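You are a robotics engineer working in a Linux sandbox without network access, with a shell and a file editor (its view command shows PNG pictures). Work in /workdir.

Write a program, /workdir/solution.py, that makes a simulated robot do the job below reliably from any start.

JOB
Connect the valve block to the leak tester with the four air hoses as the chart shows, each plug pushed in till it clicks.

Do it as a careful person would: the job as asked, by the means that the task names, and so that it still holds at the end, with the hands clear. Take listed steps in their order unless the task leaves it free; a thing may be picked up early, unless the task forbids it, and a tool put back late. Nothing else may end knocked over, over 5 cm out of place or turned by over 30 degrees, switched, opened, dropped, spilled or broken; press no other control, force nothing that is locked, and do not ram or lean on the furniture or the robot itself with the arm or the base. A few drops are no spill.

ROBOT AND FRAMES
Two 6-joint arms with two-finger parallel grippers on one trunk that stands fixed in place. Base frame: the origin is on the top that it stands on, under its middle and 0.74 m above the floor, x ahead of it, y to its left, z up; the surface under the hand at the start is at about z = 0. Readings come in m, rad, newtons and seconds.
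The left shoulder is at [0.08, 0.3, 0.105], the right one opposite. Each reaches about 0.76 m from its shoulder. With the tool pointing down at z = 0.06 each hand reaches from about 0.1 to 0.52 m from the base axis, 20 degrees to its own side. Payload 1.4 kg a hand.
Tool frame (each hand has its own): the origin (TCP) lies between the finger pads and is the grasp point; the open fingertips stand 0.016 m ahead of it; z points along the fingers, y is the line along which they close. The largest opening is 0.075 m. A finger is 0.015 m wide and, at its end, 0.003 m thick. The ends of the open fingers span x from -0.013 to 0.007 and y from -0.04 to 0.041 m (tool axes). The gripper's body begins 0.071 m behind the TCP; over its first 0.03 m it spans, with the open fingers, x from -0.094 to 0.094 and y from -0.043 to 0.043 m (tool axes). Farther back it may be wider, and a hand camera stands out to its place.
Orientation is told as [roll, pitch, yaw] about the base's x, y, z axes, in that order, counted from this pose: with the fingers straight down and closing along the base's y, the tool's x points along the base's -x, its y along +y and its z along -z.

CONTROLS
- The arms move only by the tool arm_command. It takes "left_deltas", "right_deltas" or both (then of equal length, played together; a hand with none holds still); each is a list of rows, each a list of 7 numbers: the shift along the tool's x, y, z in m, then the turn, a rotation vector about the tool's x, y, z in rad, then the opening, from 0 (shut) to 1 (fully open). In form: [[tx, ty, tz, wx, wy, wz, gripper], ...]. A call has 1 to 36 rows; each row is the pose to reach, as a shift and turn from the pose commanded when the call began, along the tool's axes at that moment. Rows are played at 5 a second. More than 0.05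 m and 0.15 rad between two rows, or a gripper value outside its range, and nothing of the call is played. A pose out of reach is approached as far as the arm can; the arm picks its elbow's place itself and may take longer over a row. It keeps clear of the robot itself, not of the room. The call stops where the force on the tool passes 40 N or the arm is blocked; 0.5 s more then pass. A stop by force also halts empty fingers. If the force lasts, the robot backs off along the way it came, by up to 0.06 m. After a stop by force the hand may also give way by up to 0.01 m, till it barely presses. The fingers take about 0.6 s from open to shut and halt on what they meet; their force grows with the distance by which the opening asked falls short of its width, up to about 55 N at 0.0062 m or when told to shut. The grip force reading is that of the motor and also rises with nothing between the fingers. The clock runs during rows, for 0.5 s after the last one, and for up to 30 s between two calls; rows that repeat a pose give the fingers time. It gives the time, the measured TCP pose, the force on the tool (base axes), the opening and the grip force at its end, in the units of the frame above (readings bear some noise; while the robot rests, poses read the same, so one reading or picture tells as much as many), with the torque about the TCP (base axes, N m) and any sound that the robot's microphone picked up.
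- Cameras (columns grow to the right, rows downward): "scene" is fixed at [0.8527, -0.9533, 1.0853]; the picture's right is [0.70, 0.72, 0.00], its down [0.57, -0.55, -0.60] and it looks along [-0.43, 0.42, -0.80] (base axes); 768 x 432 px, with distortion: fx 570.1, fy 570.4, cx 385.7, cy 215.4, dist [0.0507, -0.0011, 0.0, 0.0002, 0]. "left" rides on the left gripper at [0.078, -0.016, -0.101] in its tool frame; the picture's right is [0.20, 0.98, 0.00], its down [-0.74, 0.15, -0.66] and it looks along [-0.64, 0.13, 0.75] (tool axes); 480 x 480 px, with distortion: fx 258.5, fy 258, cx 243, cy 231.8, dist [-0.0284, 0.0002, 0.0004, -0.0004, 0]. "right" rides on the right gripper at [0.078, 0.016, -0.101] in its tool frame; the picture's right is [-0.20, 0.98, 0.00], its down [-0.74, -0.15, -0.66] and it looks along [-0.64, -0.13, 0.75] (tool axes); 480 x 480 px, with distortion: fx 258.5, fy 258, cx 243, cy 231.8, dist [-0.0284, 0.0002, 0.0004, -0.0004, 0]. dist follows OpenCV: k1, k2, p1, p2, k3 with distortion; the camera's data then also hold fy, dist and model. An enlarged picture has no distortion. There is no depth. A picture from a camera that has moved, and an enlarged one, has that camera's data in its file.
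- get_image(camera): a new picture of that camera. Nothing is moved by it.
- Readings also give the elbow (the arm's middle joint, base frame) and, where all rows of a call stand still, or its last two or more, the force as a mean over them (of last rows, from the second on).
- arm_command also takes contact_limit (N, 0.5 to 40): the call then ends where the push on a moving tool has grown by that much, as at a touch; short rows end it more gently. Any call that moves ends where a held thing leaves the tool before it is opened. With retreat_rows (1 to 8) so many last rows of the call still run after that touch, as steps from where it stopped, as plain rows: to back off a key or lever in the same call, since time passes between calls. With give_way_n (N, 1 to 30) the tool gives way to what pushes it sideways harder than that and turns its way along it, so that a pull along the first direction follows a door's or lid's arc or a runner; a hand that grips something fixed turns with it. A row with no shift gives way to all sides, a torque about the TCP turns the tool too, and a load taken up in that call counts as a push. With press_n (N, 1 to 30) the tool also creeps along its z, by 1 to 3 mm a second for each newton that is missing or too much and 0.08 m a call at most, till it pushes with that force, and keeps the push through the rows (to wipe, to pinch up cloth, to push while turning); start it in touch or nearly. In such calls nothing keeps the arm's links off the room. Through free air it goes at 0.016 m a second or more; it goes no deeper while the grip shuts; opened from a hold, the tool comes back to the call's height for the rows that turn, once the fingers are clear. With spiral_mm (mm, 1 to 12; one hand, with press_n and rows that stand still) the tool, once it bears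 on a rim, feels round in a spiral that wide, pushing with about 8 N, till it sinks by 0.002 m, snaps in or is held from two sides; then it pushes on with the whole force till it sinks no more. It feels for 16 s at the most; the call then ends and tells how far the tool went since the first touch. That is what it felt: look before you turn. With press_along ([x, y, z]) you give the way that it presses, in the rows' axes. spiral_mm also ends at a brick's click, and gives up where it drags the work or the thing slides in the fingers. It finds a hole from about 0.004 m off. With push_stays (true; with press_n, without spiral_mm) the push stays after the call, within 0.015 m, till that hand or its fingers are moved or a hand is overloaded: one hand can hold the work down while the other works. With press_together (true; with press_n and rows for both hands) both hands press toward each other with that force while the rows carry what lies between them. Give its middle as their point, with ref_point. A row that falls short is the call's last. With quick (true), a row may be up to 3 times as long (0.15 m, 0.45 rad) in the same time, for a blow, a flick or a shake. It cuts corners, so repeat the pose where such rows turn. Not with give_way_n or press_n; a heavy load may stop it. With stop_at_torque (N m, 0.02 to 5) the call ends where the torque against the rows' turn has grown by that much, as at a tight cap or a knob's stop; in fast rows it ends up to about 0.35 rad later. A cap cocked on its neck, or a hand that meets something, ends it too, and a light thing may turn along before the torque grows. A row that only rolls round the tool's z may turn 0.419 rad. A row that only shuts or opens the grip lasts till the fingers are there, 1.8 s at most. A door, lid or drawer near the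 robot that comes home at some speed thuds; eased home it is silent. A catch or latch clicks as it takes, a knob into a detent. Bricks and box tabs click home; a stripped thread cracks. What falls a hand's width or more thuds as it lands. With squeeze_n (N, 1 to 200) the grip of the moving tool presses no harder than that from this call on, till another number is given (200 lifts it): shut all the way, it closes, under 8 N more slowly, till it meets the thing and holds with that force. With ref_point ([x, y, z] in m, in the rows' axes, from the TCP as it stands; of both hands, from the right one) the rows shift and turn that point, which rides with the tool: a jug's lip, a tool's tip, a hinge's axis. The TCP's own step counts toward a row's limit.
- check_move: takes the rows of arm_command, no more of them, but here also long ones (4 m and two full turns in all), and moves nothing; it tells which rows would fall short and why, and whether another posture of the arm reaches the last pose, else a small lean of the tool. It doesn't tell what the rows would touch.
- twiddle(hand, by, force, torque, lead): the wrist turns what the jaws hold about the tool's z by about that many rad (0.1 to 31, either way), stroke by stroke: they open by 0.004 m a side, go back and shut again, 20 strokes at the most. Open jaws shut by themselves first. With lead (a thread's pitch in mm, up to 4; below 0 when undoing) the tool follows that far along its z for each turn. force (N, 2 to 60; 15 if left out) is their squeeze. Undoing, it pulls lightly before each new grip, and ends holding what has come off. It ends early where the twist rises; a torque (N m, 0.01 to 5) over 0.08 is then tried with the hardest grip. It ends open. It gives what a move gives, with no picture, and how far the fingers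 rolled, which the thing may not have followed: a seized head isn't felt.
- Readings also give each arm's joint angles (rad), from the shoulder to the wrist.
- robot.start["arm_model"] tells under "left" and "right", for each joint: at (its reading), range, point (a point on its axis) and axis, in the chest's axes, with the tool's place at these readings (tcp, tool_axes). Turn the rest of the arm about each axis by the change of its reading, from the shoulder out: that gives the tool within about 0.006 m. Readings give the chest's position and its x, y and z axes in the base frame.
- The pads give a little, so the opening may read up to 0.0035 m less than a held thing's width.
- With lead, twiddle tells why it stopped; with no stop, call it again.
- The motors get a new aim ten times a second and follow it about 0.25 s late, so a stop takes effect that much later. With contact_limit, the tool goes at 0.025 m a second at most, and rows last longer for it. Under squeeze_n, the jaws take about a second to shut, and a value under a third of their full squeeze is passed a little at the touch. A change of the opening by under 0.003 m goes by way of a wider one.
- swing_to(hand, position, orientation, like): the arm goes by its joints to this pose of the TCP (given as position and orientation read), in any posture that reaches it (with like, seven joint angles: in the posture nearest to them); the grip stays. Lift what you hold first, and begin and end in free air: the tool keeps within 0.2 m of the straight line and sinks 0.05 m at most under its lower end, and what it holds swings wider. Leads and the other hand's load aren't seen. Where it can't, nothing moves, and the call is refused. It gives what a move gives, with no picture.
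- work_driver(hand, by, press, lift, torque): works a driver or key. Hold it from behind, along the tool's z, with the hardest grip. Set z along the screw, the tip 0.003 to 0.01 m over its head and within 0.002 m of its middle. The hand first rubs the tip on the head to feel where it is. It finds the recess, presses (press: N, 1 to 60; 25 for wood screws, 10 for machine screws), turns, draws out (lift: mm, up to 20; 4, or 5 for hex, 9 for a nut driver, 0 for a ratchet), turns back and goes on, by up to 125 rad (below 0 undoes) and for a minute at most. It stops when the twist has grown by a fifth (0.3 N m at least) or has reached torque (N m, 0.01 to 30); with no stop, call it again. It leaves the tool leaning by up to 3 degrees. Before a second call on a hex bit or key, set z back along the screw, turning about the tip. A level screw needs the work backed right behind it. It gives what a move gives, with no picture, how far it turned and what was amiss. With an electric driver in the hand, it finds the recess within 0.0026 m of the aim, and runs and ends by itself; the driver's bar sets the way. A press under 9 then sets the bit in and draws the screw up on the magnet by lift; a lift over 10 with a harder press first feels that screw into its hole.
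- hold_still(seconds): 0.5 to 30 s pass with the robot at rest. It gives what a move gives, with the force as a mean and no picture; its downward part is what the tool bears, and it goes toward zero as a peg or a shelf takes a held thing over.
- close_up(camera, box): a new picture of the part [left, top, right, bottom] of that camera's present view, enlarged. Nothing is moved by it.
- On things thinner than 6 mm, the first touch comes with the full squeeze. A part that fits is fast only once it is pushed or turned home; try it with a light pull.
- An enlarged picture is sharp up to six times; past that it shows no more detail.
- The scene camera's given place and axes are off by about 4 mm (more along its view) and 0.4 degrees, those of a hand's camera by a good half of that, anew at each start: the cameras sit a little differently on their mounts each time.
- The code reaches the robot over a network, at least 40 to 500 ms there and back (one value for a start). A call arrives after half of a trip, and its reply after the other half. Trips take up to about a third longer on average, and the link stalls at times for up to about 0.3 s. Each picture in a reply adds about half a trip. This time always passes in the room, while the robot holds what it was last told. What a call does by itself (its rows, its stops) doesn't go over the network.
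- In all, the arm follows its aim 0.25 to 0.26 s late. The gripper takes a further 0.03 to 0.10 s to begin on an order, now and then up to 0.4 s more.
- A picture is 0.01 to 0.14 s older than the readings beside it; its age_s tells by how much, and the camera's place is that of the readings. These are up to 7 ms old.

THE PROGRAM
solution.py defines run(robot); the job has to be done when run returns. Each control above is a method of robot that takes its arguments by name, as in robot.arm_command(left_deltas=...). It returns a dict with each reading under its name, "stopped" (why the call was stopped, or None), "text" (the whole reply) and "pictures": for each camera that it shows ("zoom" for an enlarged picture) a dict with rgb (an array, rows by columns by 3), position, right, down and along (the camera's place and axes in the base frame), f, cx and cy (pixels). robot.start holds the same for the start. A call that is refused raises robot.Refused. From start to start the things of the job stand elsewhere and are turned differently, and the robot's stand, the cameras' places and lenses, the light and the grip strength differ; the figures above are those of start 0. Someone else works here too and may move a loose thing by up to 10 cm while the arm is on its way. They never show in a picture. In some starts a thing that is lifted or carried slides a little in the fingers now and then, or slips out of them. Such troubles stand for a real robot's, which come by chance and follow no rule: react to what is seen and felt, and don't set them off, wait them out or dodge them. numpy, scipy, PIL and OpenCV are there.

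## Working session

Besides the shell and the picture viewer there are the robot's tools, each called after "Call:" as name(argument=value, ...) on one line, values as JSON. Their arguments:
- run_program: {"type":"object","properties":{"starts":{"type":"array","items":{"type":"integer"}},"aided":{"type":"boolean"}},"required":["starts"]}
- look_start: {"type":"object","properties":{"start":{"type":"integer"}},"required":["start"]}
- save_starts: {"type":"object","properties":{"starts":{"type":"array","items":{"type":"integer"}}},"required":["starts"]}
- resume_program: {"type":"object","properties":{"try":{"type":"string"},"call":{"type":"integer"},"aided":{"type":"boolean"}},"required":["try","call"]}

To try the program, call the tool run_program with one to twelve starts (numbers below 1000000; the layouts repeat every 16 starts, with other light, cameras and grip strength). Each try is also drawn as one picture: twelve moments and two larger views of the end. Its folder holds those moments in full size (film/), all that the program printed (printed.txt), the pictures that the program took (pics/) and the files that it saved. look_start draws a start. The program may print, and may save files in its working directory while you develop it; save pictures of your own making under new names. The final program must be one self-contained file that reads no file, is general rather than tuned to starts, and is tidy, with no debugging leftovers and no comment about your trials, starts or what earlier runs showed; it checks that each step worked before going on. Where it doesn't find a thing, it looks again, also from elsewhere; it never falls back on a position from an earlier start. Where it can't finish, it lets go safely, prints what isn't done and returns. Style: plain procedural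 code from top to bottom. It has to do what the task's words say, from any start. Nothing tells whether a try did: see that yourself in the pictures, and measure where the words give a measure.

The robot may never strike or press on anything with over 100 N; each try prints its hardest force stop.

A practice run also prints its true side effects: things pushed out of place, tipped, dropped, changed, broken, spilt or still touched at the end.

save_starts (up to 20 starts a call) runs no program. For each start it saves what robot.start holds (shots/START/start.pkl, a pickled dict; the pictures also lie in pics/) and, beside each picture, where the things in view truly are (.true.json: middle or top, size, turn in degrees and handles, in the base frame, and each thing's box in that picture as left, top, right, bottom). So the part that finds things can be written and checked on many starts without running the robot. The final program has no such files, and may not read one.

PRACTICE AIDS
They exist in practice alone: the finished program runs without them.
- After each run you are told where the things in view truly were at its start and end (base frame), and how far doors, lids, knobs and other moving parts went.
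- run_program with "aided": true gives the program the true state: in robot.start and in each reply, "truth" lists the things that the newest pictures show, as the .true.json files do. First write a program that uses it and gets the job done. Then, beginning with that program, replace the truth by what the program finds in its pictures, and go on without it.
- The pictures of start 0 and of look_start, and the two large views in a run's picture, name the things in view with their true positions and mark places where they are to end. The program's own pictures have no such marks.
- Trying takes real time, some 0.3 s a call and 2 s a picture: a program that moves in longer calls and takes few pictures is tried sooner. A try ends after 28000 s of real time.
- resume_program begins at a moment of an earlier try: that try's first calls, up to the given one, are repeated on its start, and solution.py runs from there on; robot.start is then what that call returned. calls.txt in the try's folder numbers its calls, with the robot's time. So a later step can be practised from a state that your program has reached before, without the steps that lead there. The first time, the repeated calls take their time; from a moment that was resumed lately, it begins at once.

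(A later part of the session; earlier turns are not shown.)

View /workdir/view/a.png

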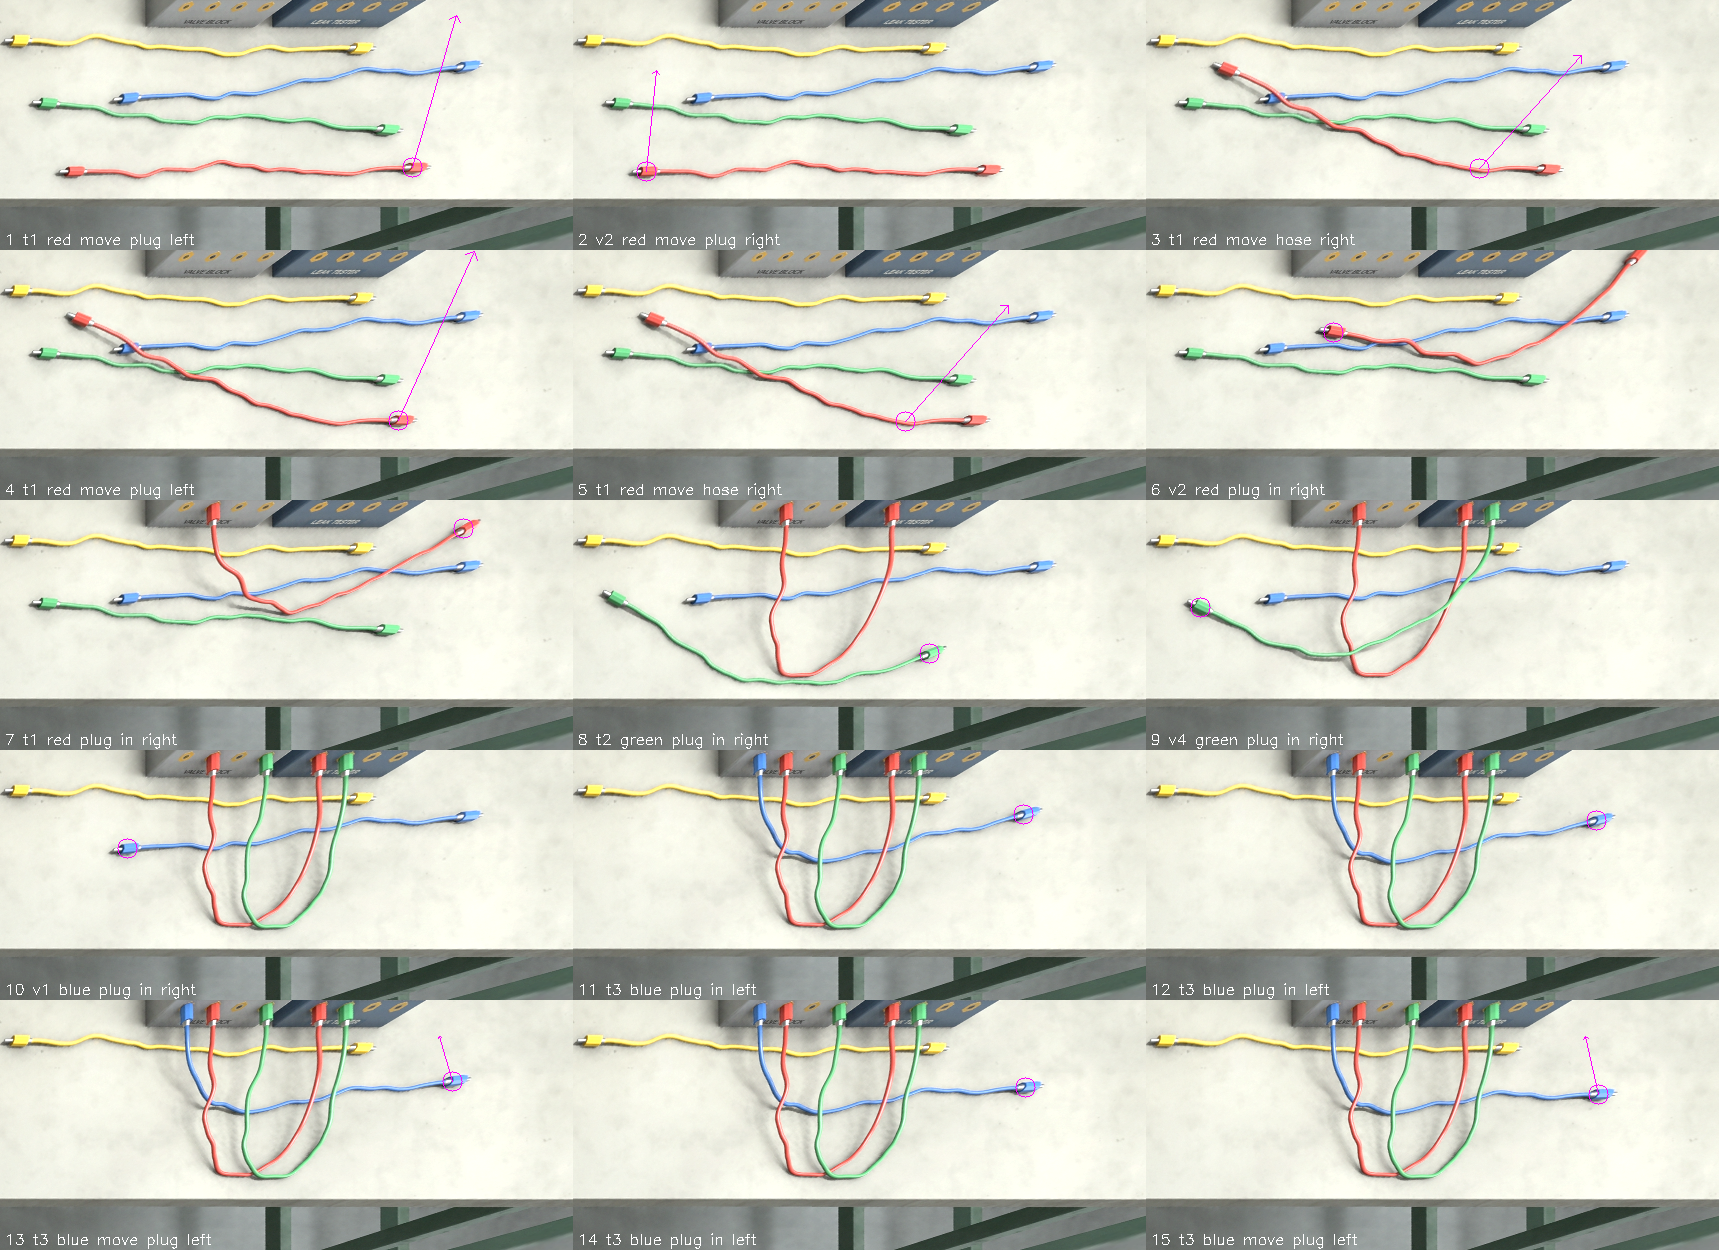

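```bash
cd /workdir/dev && wc -l p*.py dbg.py x.py && cat build.sh st.sh step.sh && ls ../runs | tail -30
```

```text
   93 p0_labels.py
  204 p1_geom.py
  170 p2_motion.py
  338 p3_vision.py
  115 p4_scene.py
  324 p5_plan.py
  441 p6_job.py
   63 plug.py
   78 dbg.py
    1 x.py
 1827 total
#!/bin/bash
# build.sh [extra files]: solution.py from the parts
cd /workdir/dev; cat p1_geom.py p2_motion.py p0_labels.py p3_vision.py p4_scene.py p5_plan.py p6_job.py "$@" > ../solution.py; python3 -m py_compile ../solution.py; python3 -m pyflakes ../solution.py 2>/dev/null
#!/bin/bash
# one line a step
python3 - "$@" <<'P'
import sys,re
for run in sys.argv[1:]:
    print('==',run); cur=None; n=0; DASH=[0]
    for l in open('/workdir/runs/%s/log.txt'%run):
        l=l.rstrip().replace("'","")
        if l.startswith('plan_step'):
            m=re.match(r'plan_step \(\(\((\w+), (\d), (\w+)\), ([\w ]+)\), (\w+), cost (\S+) op \S+ \w+ \[(\S+), (\S+)\] (\S+) deg (\S+) b(\S+), R\(h,p,r\)=\[(\S+), (\S+), (\S+)\], (.*)',l)
            if not m: print("-",end="") if not DASH[0] else None; DASH[0]=1; continue
            g=m.groups(); n+=1; DASH[0]=0; lay=re.findall(r'-?[\d.]+',g[14].replace('->',''))
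            cur=['%2d %s%d %s %s %s c%s (%.0f,%.0f,%s) b%s [%.0f %.0f %.0f]>%s'%(n,g[0][0],int(g[1])+1,g[2][0],g[3].split()[1],g[4][0],g[5],float(g[6]),float(g[7]),g[8],g[10][2:],float(g[11]),float(g[12]),float(g[13]),','.join('%.0f'%float(x) for k,x in enumerate(lay) if k!=2))]
        elif l.startswith('do_step'): print(' '.join(cur),'OK' if 'True' in l else 'FAIL',l.split()[2],l.split()[4][4:])
        elif cur is not None:
            if l.startswith('  sight None'): cur.append('nosight')
            elif l.startswith('  grip_on_bench'): cur.append('g' if 'True' in l else 'g!'+l.split()[2])
            elif l.startswith('  gripped_plug None'): cur.append('noplug')
            elif l.startswith('  sight_port False'): cur.append('nolabel')
            elif l.startswith(' line_up False'): cur.append('L!')
            elif l.startswith(' push_home'): cur.append('P' if 'True' in l else 'P!')
            elif l.startswith('    travel False'): cur.append('travel!')
            elif l.startswith('!!') and not re.fullmatch(r'!! +\[(heard: snap, )?stops so far: \d+, the hardest at \d+ N\]',l): cur.append('{'+l[5:45]+'}')
            elif l.startswith('Traceback'): print('CRASH')
P
#!/bin/bash
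# step.sh run n [level]: the log of one step, compact
python3 - "$@" <<'P'
import sys,re
run,N=sys.argv[1],int(sys.argv[2]); lev=int(sys.argv[3]) if len(sys.argv)>3 else 0
n=0; pic=''; out=[]
for l in open('/workdir/runs/%s/log.txt'%run):
    l=l.rstrip().replace("'","").replace(', ',',')
    if l.startswith('plan_step (('): n+=1
    if n!=N or l.startswith(('survey','plan_step None')) or re.fullmatch(r'!! +\[(heard: snap,)?stops so far.*N\]',l): continue
    l=re.sub(r'\[stops so far: \d+,the hardest at \d+ N\]','',l)
    m=re.match(r'\s+#(\d+) pic (\S+)',l)
    if m: pic=m.group(2); continue
    if l.startswith('    '):
        if lev>=2 or (lev==1 and ('find_held' in l or '#' in l)): print(l[:170])
        continue
    if l.startswith('  sight_port'):
        m=re.match(r'  sight_port (\w+) (\S+) unit (\S+) (\S+) roll (\S+) \(true,(\w),\[(\S+)\],(\S+)\)',l)
        if m: l='  %s%s %s u%s T%s %s'%(pic[:3],'' if m.group(1)=='True' else '?',m.group(2),m.group(4),m.group(7).replace('.0',''),m.group(8))
    elif l.startswith(('  sight ','  gripped')): l='  '+pic+l[1:]
    elif l.startswith('  bear'):
        p=l.split(); print('      ^bear',p[1],'F',p[3],'c',p[5]) if lev else None; continue
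    print(l[:170])
    if l.startswith('do_step'): break
P
016_start42
016_start45
016_start46
016_start47
018_start37
018_start38
018_start39
018_start43
018_start45
018_start46
019_start33
019_start35
019_start40
019_start41
019_start43
019_start44
019_start46
019_start48
020_start44
020_start49
020_start50
020_start52
020_start53
020_start54
020_start55
020_start56
020_start58
020_start59
020_start61
020_start63
```

```bash
cd /workdir/dev && cat p1_geom.py p2_motion.py
```

```text
"""Connect the valve block to the leak tester with four air hoses, as the chart shows.

A hand plugs in with its camera over the label strip of the unit. A plug that cannot be taken in the grip
needed for that is first laid down somewhere handier, by whichever hand reaches it.
"""
import itertools

import cv2
import numpy as np
from scipy.sparse import csgraph
from scipy.spatial import KDTree
from scipy.spatial.transform import Rotation

# ---------------------------------------------------------------- geometry

AHEAD, SIDE, UP = np.eye(3)
TOOL_DOWN = np.diag([-1.0, 1.0, -1.0])

PORT_STEP = 0.046       # between the ports of a unit; from one unit to the other it is twice that
PORT_HEIGHT = 0.045
PORT_PLACES = PORT_STEP * np.array([-1.5, -0.5, 0.5, 1.5])
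PORTS = {"valve": ["FILL", "VENT", "CLAMP", "LIFT"], "tester": ["1", "2", "3", "4"]}
UNIT_PLACES = {"valve": -2.5 * PORT_STEP, "tester": 2.5 * PORT_STEP}

# What each unit fills, as low and high corners in its frame: from the middle of its ports, x out of its face.
UNIT_BOXES = {
    "valve": [((-0.11, -0.1, -0.05), (0.0, 0.1, 0.037)),
              ((-0.105, -0.085, 0.0), (-0.028, 0.085, 0.06)),
              ((-0.105, -0.085, 0.0), (-0.073, 0.085, 0.086))],
    "tester": [((-0.11, -0.1, -0.05), (0.0, 0.1, 0.037)),
               ((-0.11, -0.018, 0.0), (-0.09, 0.018, 0.204)),
               ((-0.11, -0.022, 0.153), (-0.036, 0.022, 0.204))],
}


def unit(v):
    return np.asarray(v, float) / max(np.linalg.norm(v), 1e-12)


def wrap(angle):
    return (angle + np.pi) % (2 * np.pi) - np.pi


def level(heading):
    """Level unit vectors with these headings."""
    return np.stack([np.cos(heading), np.sin(heading), np.zeros_like(heading, float)], -1)


def heading_of(v):
    return np.arctan2(v[..., 1], v[..., 0])


def turn(vector):
    """Rotation matrix of a rotation vector."""
    return cv2.Rodrigues(np.asarray(vector, float))[0]


def turn_of(matrix):
    """Rotation vector of a rotation matrix."""
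    return Rotation.from_matrix(matrix).as_rotvec()


def turns(axis, angles):
    """Rotation matrices about one axis."""
    cross, angles = np.cross(np.eye(3), axis), np.asarray(angles, float)[..., None, None]
    return np.eye(3) + np.sin(angles) * cross + (1 - np.cos(angles)) * cross @ cross


def applied(matrices, vectors):
    return (matrices @ np.asarray(vectors, float)[..., None])[..., 0]


def placed(pose, points):
    """Points given in a pose's frame. A pose is a pair: origin and axes."""
    return pose[0] + np.asarray(points, float) @ pose[1].T


def chained(frame, pose):
    return placed(frame, pose[0]), frame[1] @ pose[1]


def relative(pose, frame):
    """The pose as seen from the frame."""
    return frame[1].T @ (pose[0] - frame[0]), frame[1].T @ pose[1]


def combinations(*values):
    """One array for each list of values, which together run through all their combinations."""
    return [grid.ravel() for grid in np.meshgrid(*values, indexing="ij")]


def camera_axes(pic):
    return np.array([pic["right"], pic["down"], pic["along"]]).T


def camera_pose(pic):
    return np.array(pic["position"]), Rotation.from_matrix(camera_axes(pic)).as_matrix()


def tool_axes(heading, pitch=0.0, roll=0.0):
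    """Tool over a level line: camera side toward heading, fingers pitched that way, then rolled about the line."""
    return turns(UP, np.asarray(heading) - np.pi) @ turns(AHEAD, roll) @ turns(SIDE, pitch) @ TOOL_DOWN


# ---------------------------------------------------------------- arm model

JOINTS = [0, 1, 3, 4, 5, 6]
UPRIGHT = np.array([0, 0, 0, 0, np.pi / 2, 0])      # joint angles with the arm and the tool straight up
LIMIT_MARGIN = 0.015
ROOM_BEHIND = 0.125                                 # between the robot's axis and the back of the bench
STRAIGHTEST_ELBOW = 0.58
ELBOW_RESERVE = np.array([0, 0, 0.06, 0, 0, 0])     # left out of plans, for corrections


def arm_model(start, hand):
    given = start["arm_model"][hand]
    chest = np.array(start["chest position"])
    low, high = np.array(given["range"])[JOINTS].T
    arm = {"at": np.array(given["at"])[JOINTS], "low": low + LIMIT_MARGIN, "high": high - LIMIT_MARGIN,
           "points": np.array(given["point"])[JOINTS] + chest,
           "axes": np.array([unit(given["axis"][j]) for j in JOINTS]),
           "tcp": np.array(given["tcp"]) + chest, "camera": [0.078, 0.016 if hand == "right" else -0.016, -0.101],
           "tool": Rotation.from_matrix(np.array(given["tool_axes"]).T).as_matrix()}
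    arm["low"][2] = STRAIGHTEST_ELBOW
    arm["tcp"], arm["tool"], arm["points"], arm["axes"] = forward(arm, UPRIGHT)
    arm["at"] = UPRIGHT
    return arm


def forward(arm, q):
    """TCP, tool axes, and a point on and the axis of each joint, for one or many sets of joint angles."""
    q = np.asarray(q, float)
    R, shift = np.broadcast_to(np.eye(3), q.shape[:-1] + (3, 3)), np.zeros(3)
    points, axes = [], []
    for k, (point, axis) in enumerate(zip(arm["points"], arm["axes"])):
        points.append(R @ point + shift)
        axes.append(R @ axis)
        R = R @ turns(axis, q[..., k] - arm["at"][k])
        shift = points[-1] - R @ point
    return R @ arm["tcp"] + shift, R @ arm["tool"], np.stack(points, -2), np.stack(axes, -2)


def inverse(arm, position, R):
    """Joint angles for one or many poses, limits aside. Out of reach, the elbow comes out straight."""
    base, shoulder, elbow, pitch_joint, yaw_joint, roll_joint = arm["points"]
    wrist_up = np.r_[roll_joint[:2], yaw_joint[2]]
    R = R @ arm["tool"].T
    wrist = position - R @ (arm["tcp"] - wrist_up) - base
    azimuth = heading_of(wrist)
    R = turns(UP, -azimuth) @ R
    pitch = np.arctan2(R[..., 0, 2], R[..., 2, 2]) % (2 * np.pi)
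    yaw, roll = -np.arcsin(np.clip(R[..., 1, 2], -1, 1)), np.arctan2(R[..., 1, 0], R[..., 1, 1])
    upper, fore, hand, offset = [v[2] + 1j * v[0] for v in (elbow - shoulder, pitch_joint - elbow,
                                                           wrist_up - pitch_joint, shoulder - base)]
    reach = wrist[..., 2] + 1j * np.hypot(wrist[..., 0], wrist[..., 1]) - offset - hand * np.exp(1j * pitch)
    cosine = (np.abs(reach) ** 2 - abs(upper) ** 2 - abs(fore) ** 2) / (2 * abs(upper * fore))
    bend = np.arccos(np.clip(cosine, -1, 1)) - np.angle(fore / upper)
    lean = np.angle(reach / (upper + fore * np.exp(1j * bend)))
    signs = np.sign(arm["axes"][range(6), [2, 1, 1, 1, 0, 2]])
    return arm["at"] + signs * np.stack([azimuth, lean, bend, pitch - lean - bend, yaw, roll], -1)


def slack(arm, q):
    """By how much the joint nearest to a limit stays inside it."""
    return np.minimum(q - arm["low"], arm["high"] - q).min(-1)


def fingertip_drop(R, opening):
    """How far the lowest corner of the fingers' ends lies below the TCP."""
    return np.maximum(-0.006 * R[..., 2, 0], 0.004 * R[..., 2, 0]) + (opening / 2 + 0.002) * np.abs(R[..., 2, 1]) \
        - 0.016 * R[..., 2, 2]


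def arm_spheres(arm, q, opening):
    """Centres and radii of spheres that cover the arm."""
    tcp, tool, points, axes = forward(arm, q)
    half, hand = opening / 2, [arm["camera"] + [0.019], [0.04, 0, -0.118, 0.018], [-0.044, 0, -0.13, 0.035]]
    for side in (-1, 1):
        hand += [[0.001, side * half, 0.011, 0.005], [-0.001, side * (half + 0.002), -0.005, 0.007],
                 [-0.002, side * (half + 0.005), -0.02, 0.008], [-0.028, side * (half + 0.005), -0.024, 0.008]]
        hand += [[x, side * (half + 0.019), z, 0.011] for x, z in
                 ((-0.004, -0.042), (-0.004, -0.062), (-0.045, -0.05), (-0.085, -0.065))]
        hand += [[x, side * 0.03, -0.088, 0.016] for x in (-0.008, -0.045, -0.08)]
    hand = np.array(hand)
    shoulder, elbow, pitch_joint, yaw_joint = (points[..., k:k + 1, :] for k in (1, 2, 3, 4))
    centres = [tcp[..., None, :] + hand[:, :3] @ np.swapaxes(tool, -1, -2),
               shoulder + (elbow - shoulder) * np.linspace(0.3, 1, 8)[:, None],
               elbow + (pitch_joint - elbow) * np.linspace(0.15, 1, 7)[:, None],
               yaw_joint + axes[..., 4:5, :] * np.array([[-0.04], [0.0], [0.04]])]
    return np.concatenate(centres, -2), np.r_[hand[:, 3], [0.06] * 8, [0.05] * 7, [0.04] * 3]


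def clearance(arm, q, opening, boxes):
    """Least distance of the arm from the boxes (frame, low corner, high corner), the wall and the bench."""
    centres, radii = arm_spheres(arm, q, opening)
    least = np.min((centres[..., 2] - radii)[..., radii > 0.0075], axis=-1)      # the fingertips may touch the bench
    least = np.minimum(least, np.min(centres[..., 0] - radii, axis=-1) + ROOM_BEHIND)
    for frame, low, high in boxes:
        local = (centres - frame[0]) @ frame[1]
        outside = np.maximum(np.maximum(low - local, local - high), 0)
        least = np.minimum(least, np.min(np.linalg.norm(outside, axis=-1) - radii, axis=-1))
    return least


# ---------------------------------------------------------------- motion

HANDS = ("left", "right")
FULL_OPENING = 0.075
JOINT_STIFFNESS = np.array([80.0, 80.0, 80.0, 10.0, 10.0, 10.0])
JOINT_PLAY = np.array([0.008, 0.024, 0.015, 0.018, 0.016, 0.020])   # how far friction lets each joint trail
PARKED = np.array([0, -0.42, 1.85, 1.47, np.pi / 2, 0])


def make_bot(robot):
    """The robot and what is known of it and of the bench.

    For each hand, "q" holds the joint angles as read and "aim" as commanded. "model" turns them into the poses
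    of readings and commands, "arm" into true poses, such as "pose".
    """
    start = robot.start
    bot = {"robot": robot, "reading": start, "clicks": 0, "q": {}, "aim": {}, "pose": {},
           "row": None, "chart": None, "done": {}, "missed": [], "scene shift": np.zeros(3),
           "model": {hand: arm_model(start, hand) for hand in HANDS},
           "arm": {hand: arm_model(start, hand) for hand in HANDS},
           "mount": {hand: relative(read_pose(start, hand), camera_pose(start["pictures"][hand])) for hand in HANDS},
           "opening": {hand: FULL_OPENING for hand in HANDS}, "bumps": {hand: [] for hand in HANDS},
           "lag": {hand: np.array([-JOINT_PLAY, JOINT_PLAY]) for hand in HANDS}}
    for hand in HANDS:
        note_pose(bot, hand, read_pose(start, hand))
    return bot


def read_pose(reading, hand):
    R = Rotation.from_euler("xyz", reading[hand + "_orientation"]).as_matrix() @ TOOL_DOWN
    return np.array(reading[hand + "_position"]), R


def note_pose(bot, hand, pose):
    bot["q"][hand] = inverse(bot["model"][hand], *pose)
    bot["pose"][hand] = forward(bot["arm"][hand], bot["q"][hand])[:2]


def call(bot, control, **arguments):
    reply = getattr(bot["robot"], control)(**arguments)
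    if "right_position" in reply:
        bot["reading"] = reply
        for hand in HANDS:
            note_pose(bot, hand, read_pose(reply, hand))
    heard = [line for line in reply["text"].splitlines() if line.startswith("heard")]
    bot["clicks"] += any("snap" in line or "click" in line for line in heard)
    return reply


def reset_aim(bot, hand):
    """Make the commanded pose known again: the rows of arm_command count from it."""
    position, R = read_pose(bot["reading"], hand)
    bot["aim"][hand] = inverse(bot["model"][hand], position, R)
    try:
        call(bot, "swing_to", hand=hand, position=position.tolist(), like=bot["reading"][hand + "_joint angles"],
             orientation=Rotation.from_matrix(R @ TOOL_DOWN).as_euler("xyz").tolist())
    except bot["robot"].Refused:
        pass


def play(bot, hand, steps, opening=None):
    """Command these joint angles, one set a row. Returns whether all of them were played."""
    if opening is not None:
        bot["opening"][hand] = opening
    model, grip = bot["model"][hand], float(np.clip(bot["opening"][hand] / FULL_OPENING, 0, 1))
    for first in range(0, len(steps), 36):
        part, start = steps[first:first + 36], forward(model, bot["aim"][hand])[:2]
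        moves = [relative(forward(model, q)[:2], start) for q in part]
        reply = call(bot, "arm_command",
                     **{hand + "_deltas": [[*shift.tolist(), *turn_of(R).tolist(), grip] for shift, R in moves]})
        if reply["stopped"] or hand + " hand out of reach" in reply["text"]:
            reset_aim(bot, hand)
            return False
        bot["aim"][hand] = part[-1]
    return True


def play_route(bot, hand, route, opening=None):
    """Go through the joint angles, in rows short enough to be accepted."""
    model, steps = bot["model"][hand], [bot["aim"][hand]]
    for goal in np.clip(route, model["low"] - ELBOW_RESERVE, model["high"]):
        for count in range(2, 100):
            leg = np.linspace(steps[-1], goal, count)
            tcp, R = forward(model, leg)[:2]
            cosines = (np.sum(R[1:] * R[:-1], axis=(1, 2)) - 1) / 2
            if np.linalg.norm(np.diff(tcp, axis=0), axis=1).max() < 0.048 and cosines.min() > np.cos(0.145):
                break
        steps += list(leg[1:])
    return play(bot, hand, steps[1:], opening)


def straight_route(arm, start, goal, step):
    """Joint angles along the straight line from one pose to another."""
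    spin = turn_of(goal[1] @ start[1].T)
    count = int(max(1, np.ceil(np.linalg.norm(goal[0] - start[0]) / step), np.ceil(np.linalg.norm(spin) / 0.13)))
    return [inverse(arm, start[0] + (goal[0] - start[0]) * s, turn(spin * s) @ start[1])
            for s in np.arange(1, count + 1) / count]


def set_opening(bot, hand, opening):
    play(bot, hand, [bot["aim"][hand]], opening)
    return bot["reading"][hand + "_opening"]


def nudge(bot, hand, position, R, step=0.01, learn=True):
    """Short straight move to a pose. Each joint is led by as much as it was last seen to trail."""
    lag, route = bot["lag"][hand], straight_route(bot["arm"][hand], bot["pose"][hand], (position, R), step)
    change = route[-1] - bot["q"][hand]
    moving, way = np.abs(change) > 0.0015, (change > 0).astype(int)
    lead = np.where(moving, lag[way, range(6)], bot["aim"][hand] - bot["q"][hand])
    done = play_route(bot, hand, [q + lead for q in route + route[-1:]])
    if done and learn:
        usual = (2 * way - 1) * JOINT_PLAY
        trail = np.clip(bot["aim"][hand] - bot["q"][hand], usual - JOINT_PLAY, usual + JOINT_PLAY)
        lag[way[moving], np.flatnonzero(moving)] = trail[moving]
    return done


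def rise(bot, hand, height=0.05):
    position, R = bot["pose"][hand]
    return nudge(bot, hand, position + UP * height, R, 0.02, learn=False)


def resting(bot, hand):
    """Joint angles to command so that the arm stays where it is without pushing."""
    return bot["q"][hand] + bot["lag"][hand].mean(0)


def lean(arm, q, point, force):
    """Joint angles to command so that the soft arm, resting at q, pushes with that force at that point."""
    _, _, points, axes = forward(arm, q)
    return q + np.cross(axes, point - points) @ force / JOINT_STIFFNESS


def travel(bot, hand, goal, opening=None):
    """Go to these joint angles through free air, by the shortest of many routes that keeps off everything."""
    arm, random = bot["arm"][hand], np.random.default_rng(0)
    start, daring = bot["aim"][hand], np.linspace(0, 1, 240)[:, None, None]
    shares = (1 - daring) * [[1 / 3], [2 / 3]] + daring * np.sort(random.uniform(size=(240, 2, 6)), axis=1)
    detours = daring * random.uniform([-0.3, -0.6, -0.8, -0.3, 0, 0], [0.2, 0.2, 0.3, 0.3, 0, 0], (240, 2, 6))
    vias = np.clip(start + (goal - start) * shares + detours, arm["low"], arm["high"])
    corners = np.concatenate([start + 0 * daring, vias, goal + 0 * daring], axis=1)
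    q = np.array([np.interp(np.linspace(0, 3, 28), range(4), weights) for weights in np.eye(4)]).T @ corners
    tcp = forward(arm, q)[0]
    clear = clearance(arm, q, max(opening or 0, bot["opening"][hand], PLUG_WIDTH), obstacles(bot))
    clear = np.minimum(clear, tcp[..., 2] - 0.04)
    for bump in bot["bumps"][hand]:
        clear = np.minimum(clear, 0.1 * np.abs(q - bump)[..., :3].max(-1) - 0.01)
    wanted = np.minimum(0.035, np.minimum(*[clear[0, k] + 0.25 * np.linalg.norm(tcp - tcp[0, k], axis=-1)
                                            for k in (0, -1)]))
    length = np.linalg.norm(np.diff(tcp, axis=1), axis=-1).sum(1) + 0.1 * np.abs(np.diff(q, axis=1)).max(-1).sum(1)
    best = np.argmin(length + 30 * np.maximum(wanted - clear, 0).max(1))
    if clear[best].min() < min(0, *clear[0, [0, -1]]) - 0.003:
        return False
    arrived = play_route(bot, hand, corners[best, 1:], opening)
    if not arrived:
        bot["bumps"][hand].append(bot["q"][hand])
    return arrived


def park(bot, hand):
    if np.abs(bot["aim"][hand] - PARKED).max() > 0.05 and not travel(bot, hand, PARKED) and rise(bot, hand):
        travel(bot, hand, PARKED)


def park_both(bot):
    for hand in HANDS:
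        park(bot, hand)
```

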